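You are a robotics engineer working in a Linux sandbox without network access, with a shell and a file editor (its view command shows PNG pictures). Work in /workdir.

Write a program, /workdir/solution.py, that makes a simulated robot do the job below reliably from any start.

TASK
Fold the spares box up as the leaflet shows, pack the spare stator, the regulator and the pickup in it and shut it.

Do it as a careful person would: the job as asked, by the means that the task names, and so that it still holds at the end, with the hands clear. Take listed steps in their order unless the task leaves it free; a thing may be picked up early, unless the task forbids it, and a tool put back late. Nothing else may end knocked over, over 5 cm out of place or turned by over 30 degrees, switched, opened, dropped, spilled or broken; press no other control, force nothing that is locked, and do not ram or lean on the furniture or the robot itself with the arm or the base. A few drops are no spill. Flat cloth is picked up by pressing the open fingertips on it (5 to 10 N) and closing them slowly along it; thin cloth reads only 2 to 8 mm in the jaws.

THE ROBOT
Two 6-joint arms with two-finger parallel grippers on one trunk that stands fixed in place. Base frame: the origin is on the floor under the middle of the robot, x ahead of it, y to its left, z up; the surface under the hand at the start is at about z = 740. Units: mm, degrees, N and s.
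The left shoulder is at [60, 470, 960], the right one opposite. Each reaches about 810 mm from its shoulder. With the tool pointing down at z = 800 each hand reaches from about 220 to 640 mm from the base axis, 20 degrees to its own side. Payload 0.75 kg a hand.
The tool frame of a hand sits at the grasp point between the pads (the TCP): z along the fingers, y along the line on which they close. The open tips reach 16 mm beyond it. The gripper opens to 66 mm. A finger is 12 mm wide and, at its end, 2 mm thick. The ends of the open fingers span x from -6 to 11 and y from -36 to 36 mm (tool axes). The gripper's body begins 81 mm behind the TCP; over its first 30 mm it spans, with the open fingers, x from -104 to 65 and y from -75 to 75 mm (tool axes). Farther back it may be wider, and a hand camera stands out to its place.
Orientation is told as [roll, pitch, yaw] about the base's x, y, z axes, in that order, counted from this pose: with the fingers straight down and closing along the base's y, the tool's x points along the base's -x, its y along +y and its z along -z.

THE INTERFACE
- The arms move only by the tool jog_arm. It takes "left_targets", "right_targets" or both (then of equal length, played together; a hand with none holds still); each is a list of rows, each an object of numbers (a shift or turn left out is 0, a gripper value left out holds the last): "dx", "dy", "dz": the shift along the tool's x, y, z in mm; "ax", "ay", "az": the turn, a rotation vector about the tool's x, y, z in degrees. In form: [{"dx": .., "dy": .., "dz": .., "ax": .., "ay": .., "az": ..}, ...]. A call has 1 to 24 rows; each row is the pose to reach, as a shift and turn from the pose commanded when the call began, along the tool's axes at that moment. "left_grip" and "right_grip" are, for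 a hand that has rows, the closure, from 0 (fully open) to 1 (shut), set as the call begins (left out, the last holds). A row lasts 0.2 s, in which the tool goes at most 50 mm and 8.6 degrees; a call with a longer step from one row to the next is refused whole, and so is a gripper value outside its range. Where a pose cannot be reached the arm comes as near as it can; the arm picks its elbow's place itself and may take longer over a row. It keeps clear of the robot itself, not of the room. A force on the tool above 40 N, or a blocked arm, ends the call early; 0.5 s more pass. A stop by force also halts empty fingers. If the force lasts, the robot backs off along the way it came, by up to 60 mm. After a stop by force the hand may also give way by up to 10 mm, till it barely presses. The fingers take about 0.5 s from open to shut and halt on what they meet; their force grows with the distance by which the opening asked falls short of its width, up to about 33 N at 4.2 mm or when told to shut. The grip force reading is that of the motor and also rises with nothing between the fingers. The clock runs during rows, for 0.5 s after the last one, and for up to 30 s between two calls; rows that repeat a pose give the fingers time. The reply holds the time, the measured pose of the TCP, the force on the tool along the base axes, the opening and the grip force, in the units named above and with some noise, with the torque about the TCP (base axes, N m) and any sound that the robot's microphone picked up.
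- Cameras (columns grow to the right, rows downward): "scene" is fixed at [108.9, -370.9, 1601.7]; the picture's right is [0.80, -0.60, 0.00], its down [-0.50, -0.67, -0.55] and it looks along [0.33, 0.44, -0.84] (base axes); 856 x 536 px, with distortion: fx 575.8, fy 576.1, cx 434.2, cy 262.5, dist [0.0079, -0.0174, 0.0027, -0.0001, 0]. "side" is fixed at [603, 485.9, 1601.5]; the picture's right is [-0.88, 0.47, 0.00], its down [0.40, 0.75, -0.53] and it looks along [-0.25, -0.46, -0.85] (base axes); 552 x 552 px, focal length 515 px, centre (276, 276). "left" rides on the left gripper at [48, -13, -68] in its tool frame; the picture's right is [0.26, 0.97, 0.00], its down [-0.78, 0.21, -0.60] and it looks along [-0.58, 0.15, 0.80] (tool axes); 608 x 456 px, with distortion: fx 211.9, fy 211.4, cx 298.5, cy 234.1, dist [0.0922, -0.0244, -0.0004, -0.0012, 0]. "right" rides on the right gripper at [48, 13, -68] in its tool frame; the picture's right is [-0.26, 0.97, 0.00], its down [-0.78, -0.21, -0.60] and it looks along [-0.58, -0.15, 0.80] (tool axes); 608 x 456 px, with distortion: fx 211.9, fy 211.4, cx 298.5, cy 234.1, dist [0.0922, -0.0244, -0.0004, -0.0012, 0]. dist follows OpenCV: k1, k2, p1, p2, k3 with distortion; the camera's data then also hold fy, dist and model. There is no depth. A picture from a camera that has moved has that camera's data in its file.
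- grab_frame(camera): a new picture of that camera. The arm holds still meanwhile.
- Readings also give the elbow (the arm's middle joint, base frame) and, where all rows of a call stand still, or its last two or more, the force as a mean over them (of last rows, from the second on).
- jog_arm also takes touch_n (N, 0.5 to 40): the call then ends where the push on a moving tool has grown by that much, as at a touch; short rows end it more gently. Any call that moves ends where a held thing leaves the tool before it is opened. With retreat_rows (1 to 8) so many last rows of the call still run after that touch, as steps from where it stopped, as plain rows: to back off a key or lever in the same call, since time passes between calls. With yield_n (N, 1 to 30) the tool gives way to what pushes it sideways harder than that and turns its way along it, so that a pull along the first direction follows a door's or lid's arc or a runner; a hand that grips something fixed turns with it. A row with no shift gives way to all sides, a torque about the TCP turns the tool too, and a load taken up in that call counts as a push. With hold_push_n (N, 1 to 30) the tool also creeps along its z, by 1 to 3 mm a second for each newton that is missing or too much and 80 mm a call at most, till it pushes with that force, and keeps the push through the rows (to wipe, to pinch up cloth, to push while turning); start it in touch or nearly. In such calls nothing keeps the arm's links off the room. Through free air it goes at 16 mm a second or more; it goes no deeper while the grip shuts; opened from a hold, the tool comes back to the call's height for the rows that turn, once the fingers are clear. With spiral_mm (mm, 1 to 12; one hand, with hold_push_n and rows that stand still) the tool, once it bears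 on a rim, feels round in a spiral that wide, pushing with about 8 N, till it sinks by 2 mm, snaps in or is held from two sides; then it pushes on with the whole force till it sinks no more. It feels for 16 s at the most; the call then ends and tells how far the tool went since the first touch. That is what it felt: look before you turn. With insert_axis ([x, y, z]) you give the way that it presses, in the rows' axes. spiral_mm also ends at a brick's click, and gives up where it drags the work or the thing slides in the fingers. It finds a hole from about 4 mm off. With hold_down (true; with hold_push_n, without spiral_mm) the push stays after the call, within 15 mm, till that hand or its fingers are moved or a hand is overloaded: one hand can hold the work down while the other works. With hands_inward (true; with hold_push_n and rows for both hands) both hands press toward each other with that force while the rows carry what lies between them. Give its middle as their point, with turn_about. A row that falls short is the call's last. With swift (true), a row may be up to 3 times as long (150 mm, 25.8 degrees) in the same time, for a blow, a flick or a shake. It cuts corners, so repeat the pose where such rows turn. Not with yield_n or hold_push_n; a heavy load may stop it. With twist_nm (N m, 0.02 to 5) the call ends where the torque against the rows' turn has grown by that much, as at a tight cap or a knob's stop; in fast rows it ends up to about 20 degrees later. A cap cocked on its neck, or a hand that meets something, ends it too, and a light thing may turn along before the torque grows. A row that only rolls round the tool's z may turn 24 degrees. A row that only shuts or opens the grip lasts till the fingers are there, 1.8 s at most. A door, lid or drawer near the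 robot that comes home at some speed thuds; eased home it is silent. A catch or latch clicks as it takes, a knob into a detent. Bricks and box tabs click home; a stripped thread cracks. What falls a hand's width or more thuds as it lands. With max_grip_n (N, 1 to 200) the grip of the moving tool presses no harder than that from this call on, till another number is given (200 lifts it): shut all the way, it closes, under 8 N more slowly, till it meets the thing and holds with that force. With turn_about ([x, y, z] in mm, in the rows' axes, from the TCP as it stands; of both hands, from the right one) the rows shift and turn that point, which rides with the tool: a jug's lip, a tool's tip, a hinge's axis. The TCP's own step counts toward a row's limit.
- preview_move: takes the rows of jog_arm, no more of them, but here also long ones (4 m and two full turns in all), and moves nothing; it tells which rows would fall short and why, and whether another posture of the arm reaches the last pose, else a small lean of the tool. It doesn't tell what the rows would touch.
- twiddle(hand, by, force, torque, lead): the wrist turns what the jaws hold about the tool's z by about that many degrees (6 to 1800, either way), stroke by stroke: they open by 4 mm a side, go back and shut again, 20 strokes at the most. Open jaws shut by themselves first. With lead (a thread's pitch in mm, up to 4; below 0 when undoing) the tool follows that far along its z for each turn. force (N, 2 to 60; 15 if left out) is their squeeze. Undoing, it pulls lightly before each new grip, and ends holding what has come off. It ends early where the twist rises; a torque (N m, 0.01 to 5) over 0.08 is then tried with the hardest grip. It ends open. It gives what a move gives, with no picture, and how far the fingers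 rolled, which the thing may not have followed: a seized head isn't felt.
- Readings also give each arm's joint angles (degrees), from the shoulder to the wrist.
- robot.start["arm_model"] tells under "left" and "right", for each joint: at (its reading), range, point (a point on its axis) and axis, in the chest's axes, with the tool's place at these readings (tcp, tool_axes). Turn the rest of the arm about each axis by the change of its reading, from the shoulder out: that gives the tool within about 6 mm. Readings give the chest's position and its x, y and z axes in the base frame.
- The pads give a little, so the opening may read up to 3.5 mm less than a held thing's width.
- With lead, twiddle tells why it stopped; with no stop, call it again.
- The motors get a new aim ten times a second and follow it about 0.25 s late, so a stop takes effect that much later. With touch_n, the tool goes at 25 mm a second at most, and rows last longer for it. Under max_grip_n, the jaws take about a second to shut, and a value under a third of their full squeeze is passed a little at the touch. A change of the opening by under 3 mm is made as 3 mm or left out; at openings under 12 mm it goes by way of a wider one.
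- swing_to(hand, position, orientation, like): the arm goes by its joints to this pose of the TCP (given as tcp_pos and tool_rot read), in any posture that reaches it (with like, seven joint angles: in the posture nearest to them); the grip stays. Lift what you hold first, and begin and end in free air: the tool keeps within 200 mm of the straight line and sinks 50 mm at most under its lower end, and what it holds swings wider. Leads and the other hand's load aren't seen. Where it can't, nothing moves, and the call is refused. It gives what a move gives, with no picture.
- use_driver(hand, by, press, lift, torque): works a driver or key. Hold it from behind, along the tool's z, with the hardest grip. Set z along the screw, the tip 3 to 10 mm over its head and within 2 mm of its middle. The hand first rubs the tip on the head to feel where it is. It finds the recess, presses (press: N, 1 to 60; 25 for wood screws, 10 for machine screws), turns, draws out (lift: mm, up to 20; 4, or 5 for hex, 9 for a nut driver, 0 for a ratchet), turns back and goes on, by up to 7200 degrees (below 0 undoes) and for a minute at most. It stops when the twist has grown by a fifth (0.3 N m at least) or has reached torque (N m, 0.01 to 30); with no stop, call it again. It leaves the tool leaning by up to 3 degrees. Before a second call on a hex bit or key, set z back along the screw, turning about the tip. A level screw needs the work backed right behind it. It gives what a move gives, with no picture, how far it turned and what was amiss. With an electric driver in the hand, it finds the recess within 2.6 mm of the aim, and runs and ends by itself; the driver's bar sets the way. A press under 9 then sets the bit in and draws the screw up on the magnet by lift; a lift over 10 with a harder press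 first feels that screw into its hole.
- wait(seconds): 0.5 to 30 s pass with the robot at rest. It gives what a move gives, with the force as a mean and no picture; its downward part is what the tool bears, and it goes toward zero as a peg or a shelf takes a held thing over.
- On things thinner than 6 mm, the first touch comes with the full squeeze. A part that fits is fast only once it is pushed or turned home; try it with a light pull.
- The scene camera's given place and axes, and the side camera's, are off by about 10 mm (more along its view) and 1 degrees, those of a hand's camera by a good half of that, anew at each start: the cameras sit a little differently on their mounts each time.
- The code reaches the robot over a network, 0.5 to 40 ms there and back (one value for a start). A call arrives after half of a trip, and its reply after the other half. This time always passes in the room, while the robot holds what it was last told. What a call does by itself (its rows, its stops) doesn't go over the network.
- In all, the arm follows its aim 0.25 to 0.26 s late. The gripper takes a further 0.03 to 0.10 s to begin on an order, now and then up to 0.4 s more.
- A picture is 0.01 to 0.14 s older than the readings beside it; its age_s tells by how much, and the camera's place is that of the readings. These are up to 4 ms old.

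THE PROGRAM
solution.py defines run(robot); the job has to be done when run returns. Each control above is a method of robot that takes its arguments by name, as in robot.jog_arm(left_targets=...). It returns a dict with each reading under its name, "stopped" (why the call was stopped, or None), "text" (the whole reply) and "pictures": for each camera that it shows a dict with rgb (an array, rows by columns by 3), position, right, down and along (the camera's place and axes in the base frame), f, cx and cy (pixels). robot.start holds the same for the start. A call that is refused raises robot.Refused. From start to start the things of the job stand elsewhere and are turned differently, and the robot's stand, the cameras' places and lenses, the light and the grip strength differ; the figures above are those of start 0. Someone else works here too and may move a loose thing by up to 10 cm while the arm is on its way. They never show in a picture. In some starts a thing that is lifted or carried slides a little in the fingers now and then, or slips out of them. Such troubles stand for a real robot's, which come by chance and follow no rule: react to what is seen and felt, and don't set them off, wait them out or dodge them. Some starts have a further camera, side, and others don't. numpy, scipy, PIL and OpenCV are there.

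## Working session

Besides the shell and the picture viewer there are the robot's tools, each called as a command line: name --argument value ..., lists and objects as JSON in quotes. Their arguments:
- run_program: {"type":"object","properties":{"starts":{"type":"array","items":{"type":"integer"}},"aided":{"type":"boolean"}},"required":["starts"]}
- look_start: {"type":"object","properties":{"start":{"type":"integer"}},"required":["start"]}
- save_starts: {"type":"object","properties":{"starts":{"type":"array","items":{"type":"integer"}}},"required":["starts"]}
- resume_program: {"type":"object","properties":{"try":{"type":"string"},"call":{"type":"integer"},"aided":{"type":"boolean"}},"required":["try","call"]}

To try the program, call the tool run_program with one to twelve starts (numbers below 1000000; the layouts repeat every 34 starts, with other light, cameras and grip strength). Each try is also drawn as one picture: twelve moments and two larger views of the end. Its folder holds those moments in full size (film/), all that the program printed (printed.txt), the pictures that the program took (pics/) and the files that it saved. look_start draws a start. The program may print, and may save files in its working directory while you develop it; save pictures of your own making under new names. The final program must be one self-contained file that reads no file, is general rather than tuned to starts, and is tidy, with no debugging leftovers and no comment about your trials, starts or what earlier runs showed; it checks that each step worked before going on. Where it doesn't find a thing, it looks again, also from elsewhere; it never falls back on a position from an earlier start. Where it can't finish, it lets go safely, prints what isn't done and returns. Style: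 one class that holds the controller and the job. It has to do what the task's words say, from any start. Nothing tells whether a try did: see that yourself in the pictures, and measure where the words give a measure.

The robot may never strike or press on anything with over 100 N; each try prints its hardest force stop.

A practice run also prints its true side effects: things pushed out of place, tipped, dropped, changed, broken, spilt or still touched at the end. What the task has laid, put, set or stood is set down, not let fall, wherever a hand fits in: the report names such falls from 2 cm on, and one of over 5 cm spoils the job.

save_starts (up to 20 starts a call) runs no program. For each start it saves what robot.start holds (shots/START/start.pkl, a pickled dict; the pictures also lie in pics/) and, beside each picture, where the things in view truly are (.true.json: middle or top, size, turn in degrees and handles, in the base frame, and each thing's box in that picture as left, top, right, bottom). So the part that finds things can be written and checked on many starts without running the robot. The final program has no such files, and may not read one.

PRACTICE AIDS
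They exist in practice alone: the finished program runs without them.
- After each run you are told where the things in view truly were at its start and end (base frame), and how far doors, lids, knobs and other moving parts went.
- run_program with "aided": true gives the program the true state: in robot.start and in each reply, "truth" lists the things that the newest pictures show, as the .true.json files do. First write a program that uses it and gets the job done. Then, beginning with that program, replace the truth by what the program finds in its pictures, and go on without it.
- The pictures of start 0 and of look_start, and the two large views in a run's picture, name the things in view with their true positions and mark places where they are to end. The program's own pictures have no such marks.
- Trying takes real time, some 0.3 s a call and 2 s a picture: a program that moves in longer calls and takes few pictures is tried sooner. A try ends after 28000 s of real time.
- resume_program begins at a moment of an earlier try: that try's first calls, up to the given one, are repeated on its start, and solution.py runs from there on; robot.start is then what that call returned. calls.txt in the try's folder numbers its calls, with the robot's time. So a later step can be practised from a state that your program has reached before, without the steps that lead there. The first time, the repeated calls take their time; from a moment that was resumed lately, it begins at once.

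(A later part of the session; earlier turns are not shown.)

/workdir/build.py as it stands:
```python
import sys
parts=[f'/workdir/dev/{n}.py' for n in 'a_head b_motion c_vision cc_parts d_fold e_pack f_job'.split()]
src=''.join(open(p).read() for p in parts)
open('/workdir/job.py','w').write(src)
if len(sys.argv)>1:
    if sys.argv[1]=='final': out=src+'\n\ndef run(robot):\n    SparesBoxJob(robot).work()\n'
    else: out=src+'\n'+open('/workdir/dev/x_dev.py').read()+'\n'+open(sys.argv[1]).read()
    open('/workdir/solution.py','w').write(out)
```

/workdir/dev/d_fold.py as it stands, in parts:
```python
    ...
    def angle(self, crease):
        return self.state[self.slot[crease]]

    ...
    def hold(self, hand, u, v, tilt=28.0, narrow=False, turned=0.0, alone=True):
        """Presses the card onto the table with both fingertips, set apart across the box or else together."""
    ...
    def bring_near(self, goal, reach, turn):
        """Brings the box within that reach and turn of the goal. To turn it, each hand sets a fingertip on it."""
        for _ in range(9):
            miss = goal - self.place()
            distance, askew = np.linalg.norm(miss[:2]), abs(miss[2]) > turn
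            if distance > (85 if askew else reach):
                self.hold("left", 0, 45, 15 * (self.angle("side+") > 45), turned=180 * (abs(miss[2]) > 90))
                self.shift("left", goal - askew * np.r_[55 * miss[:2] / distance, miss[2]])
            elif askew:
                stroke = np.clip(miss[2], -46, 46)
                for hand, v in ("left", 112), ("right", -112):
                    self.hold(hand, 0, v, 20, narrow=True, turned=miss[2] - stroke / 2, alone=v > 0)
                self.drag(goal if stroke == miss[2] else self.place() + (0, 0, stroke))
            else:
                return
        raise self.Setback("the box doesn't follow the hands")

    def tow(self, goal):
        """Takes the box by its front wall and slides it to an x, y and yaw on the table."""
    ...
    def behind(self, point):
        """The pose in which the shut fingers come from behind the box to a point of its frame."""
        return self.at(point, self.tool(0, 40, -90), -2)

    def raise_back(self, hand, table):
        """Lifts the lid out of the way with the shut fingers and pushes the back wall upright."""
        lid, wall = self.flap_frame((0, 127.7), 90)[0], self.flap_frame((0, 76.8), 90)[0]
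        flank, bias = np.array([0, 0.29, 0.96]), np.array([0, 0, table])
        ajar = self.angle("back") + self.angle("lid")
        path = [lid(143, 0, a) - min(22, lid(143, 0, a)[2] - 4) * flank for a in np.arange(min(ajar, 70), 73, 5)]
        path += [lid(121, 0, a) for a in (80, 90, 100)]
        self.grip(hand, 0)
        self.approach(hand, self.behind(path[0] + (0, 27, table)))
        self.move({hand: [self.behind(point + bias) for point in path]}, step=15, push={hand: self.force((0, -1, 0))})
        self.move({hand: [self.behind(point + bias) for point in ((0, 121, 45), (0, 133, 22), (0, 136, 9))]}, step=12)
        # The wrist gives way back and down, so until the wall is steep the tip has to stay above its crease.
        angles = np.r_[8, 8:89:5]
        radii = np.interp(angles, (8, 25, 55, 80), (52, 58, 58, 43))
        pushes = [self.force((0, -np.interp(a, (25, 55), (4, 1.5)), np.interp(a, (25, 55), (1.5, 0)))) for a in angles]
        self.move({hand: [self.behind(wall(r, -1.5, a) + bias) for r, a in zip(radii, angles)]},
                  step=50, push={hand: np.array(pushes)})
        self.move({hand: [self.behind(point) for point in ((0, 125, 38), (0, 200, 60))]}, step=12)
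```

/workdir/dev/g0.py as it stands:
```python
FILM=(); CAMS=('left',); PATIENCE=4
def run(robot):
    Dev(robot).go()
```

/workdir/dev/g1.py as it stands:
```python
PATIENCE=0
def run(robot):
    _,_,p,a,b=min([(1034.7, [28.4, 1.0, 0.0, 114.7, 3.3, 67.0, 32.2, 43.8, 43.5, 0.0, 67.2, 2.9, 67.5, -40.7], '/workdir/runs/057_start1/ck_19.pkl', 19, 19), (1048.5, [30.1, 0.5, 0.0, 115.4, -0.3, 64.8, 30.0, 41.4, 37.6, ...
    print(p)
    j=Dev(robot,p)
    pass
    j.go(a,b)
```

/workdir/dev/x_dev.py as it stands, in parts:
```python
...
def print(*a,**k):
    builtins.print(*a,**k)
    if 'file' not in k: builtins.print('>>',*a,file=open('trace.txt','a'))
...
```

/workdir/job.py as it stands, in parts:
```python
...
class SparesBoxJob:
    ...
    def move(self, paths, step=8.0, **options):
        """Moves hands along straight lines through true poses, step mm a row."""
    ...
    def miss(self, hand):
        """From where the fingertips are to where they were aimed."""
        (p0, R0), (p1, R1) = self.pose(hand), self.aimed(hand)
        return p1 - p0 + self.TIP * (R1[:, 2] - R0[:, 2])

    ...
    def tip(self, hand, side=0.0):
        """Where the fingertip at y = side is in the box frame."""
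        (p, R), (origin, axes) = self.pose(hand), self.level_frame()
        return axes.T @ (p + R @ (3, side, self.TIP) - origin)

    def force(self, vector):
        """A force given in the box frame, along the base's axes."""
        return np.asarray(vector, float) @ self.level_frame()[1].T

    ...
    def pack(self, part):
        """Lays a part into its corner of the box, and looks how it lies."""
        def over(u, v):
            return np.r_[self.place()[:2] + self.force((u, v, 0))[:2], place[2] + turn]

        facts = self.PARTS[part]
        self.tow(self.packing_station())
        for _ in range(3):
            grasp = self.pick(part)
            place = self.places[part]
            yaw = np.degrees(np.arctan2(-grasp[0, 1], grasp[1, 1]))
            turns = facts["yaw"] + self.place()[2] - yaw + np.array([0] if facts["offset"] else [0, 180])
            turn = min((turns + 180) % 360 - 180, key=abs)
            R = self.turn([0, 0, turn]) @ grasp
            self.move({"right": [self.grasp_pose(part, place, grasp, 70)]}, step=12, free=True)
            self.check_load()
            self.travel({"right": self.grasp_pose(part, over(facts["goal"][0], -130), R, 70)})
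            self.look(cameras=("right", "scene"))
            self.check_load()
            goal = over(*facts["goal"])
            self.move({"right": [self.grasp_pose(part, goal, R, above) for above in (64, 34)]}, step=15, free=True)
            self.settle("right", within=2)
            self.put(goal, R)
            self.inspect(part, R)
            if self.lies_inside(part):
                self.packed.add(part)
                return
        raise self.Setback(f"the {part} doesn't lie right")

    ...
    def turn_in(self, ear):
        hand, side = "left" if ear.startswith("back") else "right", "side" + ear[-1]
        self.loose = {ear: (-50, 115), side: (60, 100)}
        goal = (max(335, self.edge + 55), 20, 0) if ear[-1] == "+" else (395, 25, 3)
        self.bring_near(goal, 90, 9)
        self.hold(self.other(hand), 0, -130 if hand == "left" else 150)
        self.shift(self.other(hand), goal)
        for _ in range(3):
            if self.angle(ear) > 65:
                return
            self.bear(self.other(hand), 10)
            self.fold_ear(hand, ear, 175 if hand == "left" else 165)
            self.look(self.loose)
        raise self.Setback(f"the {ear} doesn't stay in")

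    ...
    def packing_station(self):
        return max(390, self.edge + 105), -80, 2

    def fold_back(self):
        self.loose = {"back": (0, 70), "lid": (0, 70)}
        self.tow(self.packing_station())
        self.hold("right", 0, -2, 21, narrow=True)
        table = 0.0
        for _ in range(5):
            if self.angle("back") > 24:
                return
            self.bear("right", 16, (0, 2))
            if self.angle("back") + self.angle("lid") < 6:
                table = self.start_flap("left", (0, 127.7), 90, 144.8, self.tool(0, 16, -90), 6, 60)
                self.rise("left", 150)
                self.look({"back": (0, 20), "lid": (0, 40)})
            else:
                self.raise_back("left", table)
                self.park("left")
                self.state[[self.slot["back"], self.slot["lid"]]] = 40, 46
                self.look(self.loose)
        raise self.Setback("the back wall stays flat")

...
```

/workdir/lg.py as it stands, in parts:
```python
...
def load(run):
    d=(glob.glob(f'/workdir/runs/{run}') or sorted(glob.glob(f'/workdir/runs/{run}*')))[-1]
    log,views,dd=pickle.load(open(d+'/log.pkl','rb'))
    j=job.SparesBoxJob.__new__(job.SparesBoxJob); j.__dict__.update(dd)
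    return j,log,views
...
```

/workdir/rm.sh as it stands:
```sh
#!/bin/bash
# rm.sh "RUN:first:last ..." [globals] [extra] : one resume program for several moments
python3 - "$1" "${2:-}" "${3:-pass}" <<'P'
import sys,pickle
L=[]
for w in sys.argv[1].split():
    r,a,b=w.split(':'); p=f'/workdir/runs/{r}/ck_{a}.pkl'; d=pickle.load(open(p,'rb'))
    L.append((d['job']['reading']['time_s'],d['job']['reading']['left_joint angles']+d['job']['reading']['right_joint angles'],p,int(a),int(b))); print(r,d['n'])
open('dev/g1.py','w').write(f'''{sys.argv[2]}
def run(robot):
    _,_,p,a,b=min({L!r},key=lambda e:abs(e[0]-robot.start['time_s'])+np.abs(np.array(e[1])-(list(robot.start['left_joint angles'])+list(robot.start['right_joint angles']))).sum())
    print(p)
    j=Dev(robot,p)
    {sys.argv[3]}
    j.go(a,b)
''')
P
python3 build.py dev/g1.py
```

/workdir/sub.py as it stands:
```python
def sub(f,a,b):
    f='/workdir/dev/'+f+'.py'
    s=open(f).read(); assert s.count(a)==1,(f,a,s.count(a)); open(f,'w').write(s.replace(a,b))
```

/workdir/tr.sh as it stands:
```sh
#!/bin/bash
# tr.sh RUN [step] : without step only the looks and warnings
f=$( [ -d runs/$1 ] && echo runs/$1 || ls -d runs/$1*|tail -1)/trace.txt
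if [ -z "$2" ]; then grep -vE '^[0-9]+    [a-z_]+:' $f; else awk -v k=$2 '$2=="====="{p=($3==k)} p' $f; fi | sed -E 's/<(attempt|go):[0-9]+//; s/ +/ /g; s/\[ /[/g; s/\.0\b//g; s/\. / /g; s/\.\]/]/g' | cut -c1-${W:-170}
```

```bash
cd /workdir; W=130 ./tr.sh 059_start9 15 | grep -E "raise_back|L fold_back|>>|#|start_flap" | head -24; W=130 ./tr.sh 060_start1 19 | grep -v "^[0-9]* !" | head -30
```

```text
806 L start_flap:995<fold_back:1545 2 64 0.57 [389.3 -79.2 2.1] [389, -76] 3 
807 touch_down:915<start_flap:996 l tip [0 248.3 15.9] miss [-0.1 -2.5 2.7] F [-3 2 2] w 65.9
811 touch_down:918<start_flap:996 l tip [-2.2 250.5 10.1] miss [2.1 -4.7 0.5] F [-4 4 14] w 65.9
812 start_flap:1001<fold_back:1545 l tip [-3.7 240.3 10.8] miss [3.6 0.5 -0.1] F [-4 12 11] w 65.9
813 start_flap:1005<fold_back:1545 l tip [-3.7 240.1 10.8] miss [3.6 0.7 -0.1] F [-6 13 9] w 65.9
815 start_flap:1008<fold_back:1545 l tip [-3.4 172.3 131.5] miss [3.3 -0.4 3.9] F [-1 7 5] w 65.9
816 start_flap:1010<fold_back:1545 l tip [-0.3 246.1 134 ] miss [0.2 -0.3 2 ] F [3 -3 -2] w 65.9
821 L fold_back:1547 4 553 0.72 [390.6 -80.7 2 ] [389, -76] 3 back=1/0 lid=17/20
826 raise_back:1198<fold_back:1549 l tip [-5.1 107.6 118 ] miss [5 0.7 2.8] F [-2 4 2] w 0
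827 raise_back:1199<fold_back:1549 l tip [-0.5 138 6.3] miss [0.4 -0.5 2.9] F [1 -0 2] w 0
828 raise_back:1204<fold_back:1549 l tip [24.4 110.8 37.1] miss [-24.5 -29.6 7.5] F [-7 29 12] w 0
829 raise_back:1206<fold_back:1549 l tip [-2 200.5 58.1] miss [1.9 1 0.6] F [3 -2 -2] w 0
835 L fold_back:1552 4 457 0.74 [396.7 -91.2 -1.3] [395, -87] -1 back=-1/0 lid=47/46
840 raise_back:1198<fold_back:1549 l tip [-2.8 105.9 119 ] miss [2.7 2.3 1.9] F [-3 5 1] w 0
841 raise_back:1199<fold_back:1549 l tip [-0.2 136.4 9.5] miss [0.1 1.2 -0.3] F [0 0 2] w 0
842 raise_back:1204<fold_back:1549 l tip [24.6 109.7 39.5] miss [-24.6 -28.5 5.2] F [-6 23 9] w 0
843 raise_back:1206<fold_back:1549 l tip [0.3 200.5 59.6] miss [-0.4 1 -1 ] F [3 -3 -2] w 0
849 L fold_back:1552 4 489 0.72 [401.1 -103.8 -4.9] [400, -100] -4 back=0/0 lid=49/49
854 raise_back:1198<fold_back:1549 l tip [-1.7 107 120.2] miss [1.6 1.3 0.7] F [-3 4 0] w 0
855 raise_back:1199<fold_back:1549 l tip [2.2 138.7 9.7] miss [-2.3 -1.1 -0.5] F [0 1 2] w 0
856 raise_back:1204<fold_back:1549 l tip [27.8 112.7 43.6] miss [-27.9 -31.5 1 ] F [-7 20 7] w 0
857 raise_back:1206<fold_back:1549 l tip [3.2 201.7 61.5] miss [-3.3 -0.1 -2.8] F [3 -2 -1] w 0
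863 L fold_back:1552 4 483 0.73 [404 -112.8 -7.7] [403, -108] -7 back=1/1 lid=49/50
868 raise_back:1198<fold_back:1549 l tip [-1.6 107.8 117.7] miss [1.5 0.5 3.1] F [-5 4 1] w 0
754 ===== 19 shut the box () 1034.7 28:16
766 L close_lid:1393<shut:1562 2 56 0.37 [396.5 -86.6 -0.7] [399, -80] 0 
767 close_lid:1394<shut:1562 r tip [-0.9 -86 31.1] miss [0.8 -0 0.9] F [-4 -1 1] w 0
769 close_lid:1396<shut:1562 r tip [-0.7 -77.4 32.6] miss [0.6 -1.7 -0.6] F [-2 -1 2] w 0
770 close_lid:1397<shut:1562 l tip [-30.4 139.2 19.7] miss [-0.9 0.1 0.5] F [-3 3 1] w 66
771 close_lid:1400<shut:1562 l tip [-30.7 95 41.7] miss [-0.7 2.4 -1.4] F [-3 7 2] w 65.8
773 close_lid:1402<shut:1562 l tip [0.8 60.3 69 ] miss [-0.8 0.6 -2.7] F [3 1 -3] w 66
774 close_lid:1405<shut:1562 l tip [-0.2 57.7 66 ] miss [0.2 0.5 -1.8] F [-3 7 0] w 66
775 close_lid:1405<shut:1562 l tip [0.4 55 63.4] miss [-0.4 0.9 -1.8] F [-5 9 4] w 66
776 close_lid:1405<shut:1562 l tip [0.5 53.2 60.8] miss [-0.5 0.9 -1.5] F [-4 8 4] w 66
777 close_lid:1409<shut:1562 r tip [0.3 -104 93.3] miss [-0.4 0 -0.3] F [3 2 -3] w 0
778 close_lid:1411<shut:1562 r tip [-0.1 -57.9 92.1] miss [0 1.9 0.9] F [-2 -4 2] w 0
779 close_lid:1412<shut:1562 l tip [-2.5 50.6 52.9] miss [2.5 0.4 0.9] F [-5 10 3] w 66
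779 close_lid:1412<shut:1562 r tip [0.6 -61.9 61.9] miss [-0.7 3.8 2.2] F [-2 -4 1] w 0
780 close_lid:1416<shut:1562 r tip [0.8 -99.7 70.9] miss [-0.9 -0.4 -0.9] F [4 1 -2] w 0
781 close_lid:1418<shut:1562 l tip [-1.9 46.9 50.9] miss [1.9 2.8 -0.3] F [-4 7 3] w 66
782 close_lid:1418<shut:1562 l tip [-1.7 46.5 47.6] miss [1.7 2.5 0.3] F [-4 7 4] w 66
783 close_lid:1418<shut:1562 l tip [-1.7 46.6 46.1] miss [1.7 2.1 0 ] F [-4 9 9] w 65.8
784 close_lid:1418<shut:1562 l tip [-1.2 46.3 46.6] miss [1.2 2.2 -1 ] F [-6 9 14] w 65.5
785 close_lid:1418<shut:1562 l tip [-3.4 46 45.9] miss [3.4 2.9 1.3] F [4 -5 -1] w 66
786 close_lid:1418<shut:1562 l tip [-4.2 45.9 52.1] miss [4.2 4.2 -0.5] F [4 -5 -2] w 66
787 close_lid:1419<shut:1562 l tip [0.4 61.4 52.3] miss [-0.4 0.7 -0.7] F [4 -6 -2] w 66
788 close_lid:1420<shut:1562 l tip [2.3 132.2 57.1] miss [-2.3 0.4 -0.2] F [4 -3 -3] w 66
801 L shut:1568 4 187 0.37 [397.6 -93.4 -0.1] [397, -89] 1 back=88/87 lid=89/90
>> DONE 801
```

```bash
cd /workdir; cat > t28.py <<'E'
s=open('dev/d_fold.py').read()
a=s.index('        self.move({hand: [self.behind(point + bias) for point in ((0, 121, 45)')
s=s[:a]+'''        self.move({hand: [self.behind(point + bias) for point in ((0, 121, 45), (0, 135, 22), (0, 138, 3))]}, step=12)
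        self.move({hand: [self.behind(wall(52.5, 0, 0) + bias)] * 2}, step=4, push={hand: self.force((0, -6, -1))})
        bias = bias + (0, self.tip(hand, -2)[1] - wall(52.5, 0, 0)[1], 0)
        for a in (4, 8, 14, 20, 28, 36):
            self.move({hand: [self.behind(wall(52.5, 0, a) + bias)]}, step=3,
                      push={hand: self.force(wall(-6, 2, a) - wall(0, 0, a))})
        self.move({hand: [self.behind(point + bias) for point in ((0, 131, 22), (0, 136, 3))]}, step=12)
        for a in (10, 20, 30, 40, 50, 60, 70, 80, 88):
            self.move({hand: [self.behind(wall(52, -1.5, a) - np.interp(a, (10, 60), (7, 10)) * flank + bias)]}, step=4,
                  push={hand: self.force((0, -np.interp(a, (25, 55), (5, 1.5)), np.interp(a, (25, 55), (1.5, 0))))})
        self.move({hand: [self.behind(point) for point in ((0, 125, 38), (0, 200, 60))]}, step=12)
'''
open('dev/d_fold.py','w').write(s)
E
python3 t28.py; ./rm.sh "057_start9:15:15 057_start2:15:15" "PATIENCE=0; FILM=('raise_back',); CAMS=('scene','right')"
```

```text
057_start9 790
057_start2 662
```

resume_program --try "057_start9" --call 790 --aided true

```text
start 9: the program ran to its end; ended at 1119 s after 99 calls; force stops 0; side effects: kit box is still touched; picture: runs/061_start9/film.png
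truly, at the start (base frame, mm): spares box middle [437.0, 87.0, 741.0], turned -6.0 degrees; spare stator middle [597.0, -215.0, 753.0], turned -112.0 degrees; spares box inside top [437.0, 88.0, 743.0], turned -6.0 degrees; regulator middle [446.0, -191.0, 751.0], turned -145.0 degrees; pickup middle [283.0, -268.0, 750.0], turned -61.0 degrees; spares box left front ear middle [305.0, -3.0, 741.0], turned to -0.0 degrees (shut 90.0, open 0.0); spares box left side middle [315.0, 99.0, 741.0], turned to 0.0 degrees (shut 90.0, open 0.0); spares box front wall middle [426.0, -15.0, 741.0], turned to -0.0 degrees (shut 90.0, open 0.0); spares box wall top middle [423.0, -44.0, 741.0], turned to -0.0 degrees (shut 90.0, open 0.0); spares box left back ear middle [326.0, 200.0, 741.0], turned to 0.0 degrees (shut 90.0, open 0.0); spares box inner wall middle [420.0, -72.0, 741.0], turned to -0.0 degrees (shut 90.0, open 0.0); spares box back wall middle [447.0, 189.0, 741.0], turned to -0.0 degrees (shut 90.0, open 0.0); spares box left lid wing middle [346.0, 300.0, 741.0], turned to 0.0 degrees (shut 90.0, open 0.0); spares box right front ear middle [548.0, -28.0, 741.0], turned to -0.0 degrees (shut 90.0, open 0.0); spares box right side middle [558.0, 74.0, 741.0], turned to 0.0 degrees (shut 90.0, open 0.0); spares box lid middle [457.0, 285.0, 741.0], turned to 0.0 degrees (shut 90.0, open 0.0)
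truly, at the end (base frame, mm): spares box middle [391.0, -85.0, 741.0], turned 0.0 degrees; spare stator middle [530.0, -276.0, 753.0], turned -115.0 degrees; spares box inside top [391.0, -83.0, 743.0], turned 0.0 degrees; regulator middle [421.0, -257.0, 751.0], turned -145.0 degrees; pickup middle [283.0, -268.0, 750.0], turned -61.0 degrees; spares box inner wall middle [392.0, -154.0, 769.0], turned to 98.8 degrees (shut 90.0, open 0.0); spares box front wall middle [392.0, -161.0, 767.0], turned to 89.5 degrees (shut 90.0, open 0.0); spares box wall top middle [392.0, -158.0, 793.0], turned to 80.2 degrees (shut 90.0, open 0.0); spares box right side middle [489.0, -84.0, 767.0], turned to 88.6 degrees (shut 90.0, open 0.0); spares box left side middle [294.0, -85.0, 767.0], turned to 88.6 degrees (shut 90.0, open 0.0); spares box back wall middle [391.0, 13.0, 756.0], turned to 33.5 degrees (shut 90.0, open 0.0); spares box right back ear middle [460.0, -10.0, 768.0], turned to 88.5 degrees (shut 90.0, open 0.0); spares box left back ear middle [322.0, -11.0, 768.0], turned to 88.5 degrees (shut 90.0, open 0.0); spares box lid middle [391.0, 48.0, 840.0], turned to 45.5 degrees (shut 90.0, open 0.0); spares box right lid wing middle [483.0, 30.0, 847.0], turned to 89.0 degrees (shut 90.0, open 0.0); spares box left lid wing middle [297.0, 29.0, 847.0], turned to 86.4 degrees (shut 90.0, open 0.0)
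truly, parts that move: spares box left front ear turns from 90 (shut) to 0 (open) degrees: -0 at the start, -0 to -0 on the way, -0 at the end; spares box left side turns from 90 (shut) to 0 (open) degrees: 0 at the start, 0 to 90 on the way, 88.6 at the end; spares box front wall turns from 90 (shut) to 0 (open) degrees: -0 at the start, -0 to 89.5 on the way, 89.5 at the end; spares box wall top turns from 90 (shut) to 0 (open) degrees: -0 at the start, -0 to 80.2 on the way, 80.2 at the end; spares box left back ear turns from 90 (shut) to 0 (open) degrees: 0 at the start, 0 to 88.5 on the way, 88.5 at the end; spares box inner wall turns from 90 (shut) to 0 (open) degrees: -0 at the start, -0 to 98.9 on the way, 98.8 at the end; spares box back wall turns from 90 (shut) to 0 (open) degrees: -0 at the start, -0.1 to 76.9 on the way, 33.5 at the end; spares box left lid wing turns from 90 (shut) to 0 (open) degrees: 0 at the start, 0 to 86.5 on the way, 86.4 at the end
/workdir/runs/057_start9/ck_15.pkl
DONE 889
```

```bash
cd /workdir; W=130 ./tr.sh 061_start9 15 | grep -E "raise_back|L fold_back|>>|#| T " | sed 's/<fold_back:[0-9]*//; s/raise_back//' | paste -sd' ' | sed -E 's/ ([0-9]+ (:|L|#))/\n\1/g' | head -24
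```

```text
819 L fold_back:1550 4 548 0.71 [389.5 -82.3 2.1] [388, -78] 3 back=1/0 lid=17/19
824 :1198 l tip [-0.9 107.8 114.1] miss [0.8 0.5 6.7] F [-3 5 1] w 0 826 T [388, -78, 741] 3 0 side-=90 side+=89 front ear-=90 front ear+=90 back ear-=78 back ear+=73 front=90 top=80 inner=99 back=11
827 :1199 l tip [0.5 139.8 1.6] miss [-0.6 -0.3 1.6] F [-2 4 7] w 0 829 T [388, -78, 741] 3 0 back ear+=78 back=4 lid=80
830 :1200 l tip [-4.9 127.3 1.6] miss [4.9 3.6 0.1] F [-9 19 12] w 0 832 T [388, -79, 741] 3 0 back=6 lid=84
833 :1203 l tip [-2.7 124.9 3.4] miss [2.6 2.3 2 ] F [-3 11 -2] w 0 835 T [389, -81, 741] 2 0 back=8 lid=82
836 :1203 l tip [-1.8 124 6.3] miss [1.8 2.8 2.7] F [1 4 -5] w 0 838 T [389, -81, 741] 2 0 back=12 lid=78
839 :1203 l tip [-1.6 123.5 8.9] miss [1.6 2.2 5.5] F [-0 6 -5] w 0 841 T [389, -81, 741] 2 0 back=14 lid=76
842 :1203 l tip [-2.1 122.5 13.2] miss [2 1.7 6.5] F [3 4 -6] w 0 844 T [389, -81, 741] 2 0 back=19 lid=71
845 :1203 l tip [-2.5 122.1 15.3] miss [2.4 -0.9 11 ] F [2 5 -8] w 0 847 T [389, -81, 741] 2 0 back=21 lid=69
848 :1203 l tip [-2.8 121.3 17.5] miss [2.7 -3.9 15.1] F [1 6 -9] w 0 850 T [389, -81, 741] 2 0 back ear-=80 back ear+=80 back=24 lid=67
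851 :1205 l tip [1.8 135.9 1.6] miss [-1.8 -1.8 1.6] F [-2 4 7] w 0 853 T [389, -81, 741] 2 0 back=13 lid=71
854 :1207 l tip [-2.3 122.5 1.6] miss [2.2 1.8 0.9] F [-7 15 8] w 0 856 T [389, -82, 741] 2 0 back=11 lid=80
857 :1207 l tip [-1.9 119.6 10.1] miss [1.8 2.5 0.7] F [-1 8 -3] w 0 859 T [389, -82, 741] 2 0 back=21 lid=69
860 :1207 l tip [-1.9 118.7 12.6] miss [1.8 -0.5 5.9] F [0 5 -6] w 0 862 T [389, -82, 741] 2 0 back=24 lid=66
863 :1207 l tip [-1.9 118.1 14.3] miss [1.8 -5 11.2] F [-0 7 -6] w 0 865 T [389, -82, 741] 2 0 back=26
866 :1207 l tip [-1.9 117.1 15.9] miss [1.9 -10.4 15.7] F [-2 8 -5] w 0 868 T [389, -82, 741] 2 0 back ear-=82 back ear+=82 back=29 lid=64
869 :1207 l tip [1.9 112 21.5] miss [-2 -12.8 14.9] F [-5 14 4] w 0 871 T [391, -84, 741] 1 0 back ear-=84 back ear+=84 back=36 lid=56
872 :1207 l tip [3.7 96.8 33.6] miss [-3.7 -5.6 6.9] F [-4 9 3] w 0 874 T [392, -85, 741] 0 0 back ear-=87 back ear+=87 back=58 lid=49
875 :1207 l tip [2.8 85.8 36.2] miss [-2.9 -3.3 6.9] F [-3 6 2] w 0 877 T [392, -85, 741] 0 0 back=71
878 :1207 l tip [3.5 80.7 34.6] miss [-3.6 -5.5 9.5] F [-4 9 2] w 0 880 T [392, -85, 741] 0 0 back ear-=88 back ear+=88 back=77 lid=47
881 :1209 l tip [1.3 203.3 55.8] miss [-1.4 -1.7 2.9] F [3 -1 -2] w 0 883 T [392, -85, 741] 0 0 back=34
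889 L fold_back:1555 4 581 0.78 [392.5 -88 -0.2] [391, -85] 0 back=34/34 lid=45/46 >> DONE 889
```

```bash
cd /workdir; cat > t27.py <<'E'
import pickle,glob,sys
for d in sorted(glob.glob('runs/057_*')):
    o=[]
    for ck in ('9','11','12','13','14','15','16'):
        try: t=pickle.load(open(f'{d}/ck_{ck}.pkl','rb'))['truth']
        except Exception as e: continue
        o.append(ck+':'+'/'.join(f"{t[k]['now']:.0f}" for k in ('left back ear','right back ear')))
    print(d[5:],*o)
E
python3 t27.py; python3 - <<'E'
import pickle
log,views,dd=pickle.load(open('/workdir/runs/057_start9/log.pkl','rb'))
last=None
for v in views:
    t=v[4]; a=tuple(round(t[k]['now']) for k in('left back ear','right back ear') if k in t)
    if a!=last and v[0]>400: print(v[0],a,end='; ')
    last=a
E
grep ===== runs/057_start9/trace.txt | cut -c1-20 | tr '\n' ' '
```

```text
057_start0 9:89/89 11:89/88
057_start1 9:89/90 11:88/89 12:88/89 13:88/89 14:88/89 15:88/89 16:89/89
057_start11 9:89/90 11:88/89 12:88/89 13:88/89 14:88/89 15:88/89 16:89/89
057_start2 9:96/89 11:86/70 12:86/71 13:86/71 14:86/71 15:86/71 16:96/89
057_start3 9:94/89 11:93/89 12:93/89 13:93/89 14:93/88 15:93/88 16:93/89
057_start5 9:89/89 11:88/89 12:88/88 13:88/88 14:88/88 15:88/88 16:89/89
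057_start7 9:89/89 11:88/89 12:88/89 13:88/88 14:88/88 15:88/88 16:89/89
057_start9 9:90/90 11:78/72 12:78/72 13:78/73 14:78/73 15:78/73 16:90/90
407 (76, 67); 416 (76, 71); 425 (76, 72); 434 (78, 72); 620 (78, 73); 830 (78, 77); 844 (80, 79); 858 (90, 90); 0 ===== 0 find the b 30 ===== 1 find the  41 ===== 2 move the  41 ===== 3 move the  57 ===== 4 move the  72 ===== 5 raise the 153 ===== 6 raise th 244 ===== 7 turn the 280 ===== 8 turn the 311 ===== 9 turn the 380 ===== 10 turn th 554 ===== 11 roll th 608 ===== 12 fold th 666 ===== 13 fold th 712 ===== 14 fold th 790 ===== 15 raise t 915 ===== 16 pack th 942 ===== 17 pack th 967 ===== 18 pack th 992 ===== 19 shut th 
```

```bash
cd /workdir; cat > t28.py <<'E'
from sub import sub
s=open('dev/d_fold.py').read()
a=s.index('        self.move({hand: [self.behind(point + bias) for point in ((0, 121, 45)')
s=s[:a]+'''        self.move({hand: [self.behind(point + bias) for point in ((0, 121, 45), (0, 133, 22), (0, 136, 7))]}, step=12)
        angles = np.r_[6, 8:89:5]
        path = [wall(52, -1.5, a) - np.interp(a, (20, 75), (0, 10)) * flank for a in angles]
        pushes = [(0, -np.interp(a, (25, 55), (5, 1.5)), np.interp(a, (25, 55), (1.5, 0))) for a in angles]
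        self.move({hand: [self.behind(point + bias) for point in path]}, step=50, push={hand: self.force(pushes)})
        self.move({hand: [self.behind(point) for point in ((0, 125, 38), (0, 200, 60))]}, step=12)
'''
open('dev/d_fold.py','w').write(s)
sub('d_fold','''                self.hold("left", 0, 45, 15 * (self.angle("side+") > 45), turned=180 * (abs(miss[2]) > 90))
''','''                v, tilt = (18, 15) if self.angle("side+") > 45 else (45, 0)
                self.hold("left", 0, v, tilt, turned=180 * (abs(miss[2]) > 90))
''')
sub('f_job','''        self.tow(self.packing_station())
        self.hold("right", 0, -2, 21, narrow=True)
        table = 0.0
        for _ in range(5):
            if self.angle("back") > 24:
                return
''','''        table = 0.0
        for _ in range(5):
            if self.angle("back") > 24:
                return
            self.tow(self.packing_station())
            self.hold("right", 0, -2, 21, narrow=True)
''')
sub('f_job','if self.angle(ear) > 65:','if self.angle(ear) > 78:')
E
python3 t28.py; python3 build.py dev/g0.py
```

```text
(no output)
```

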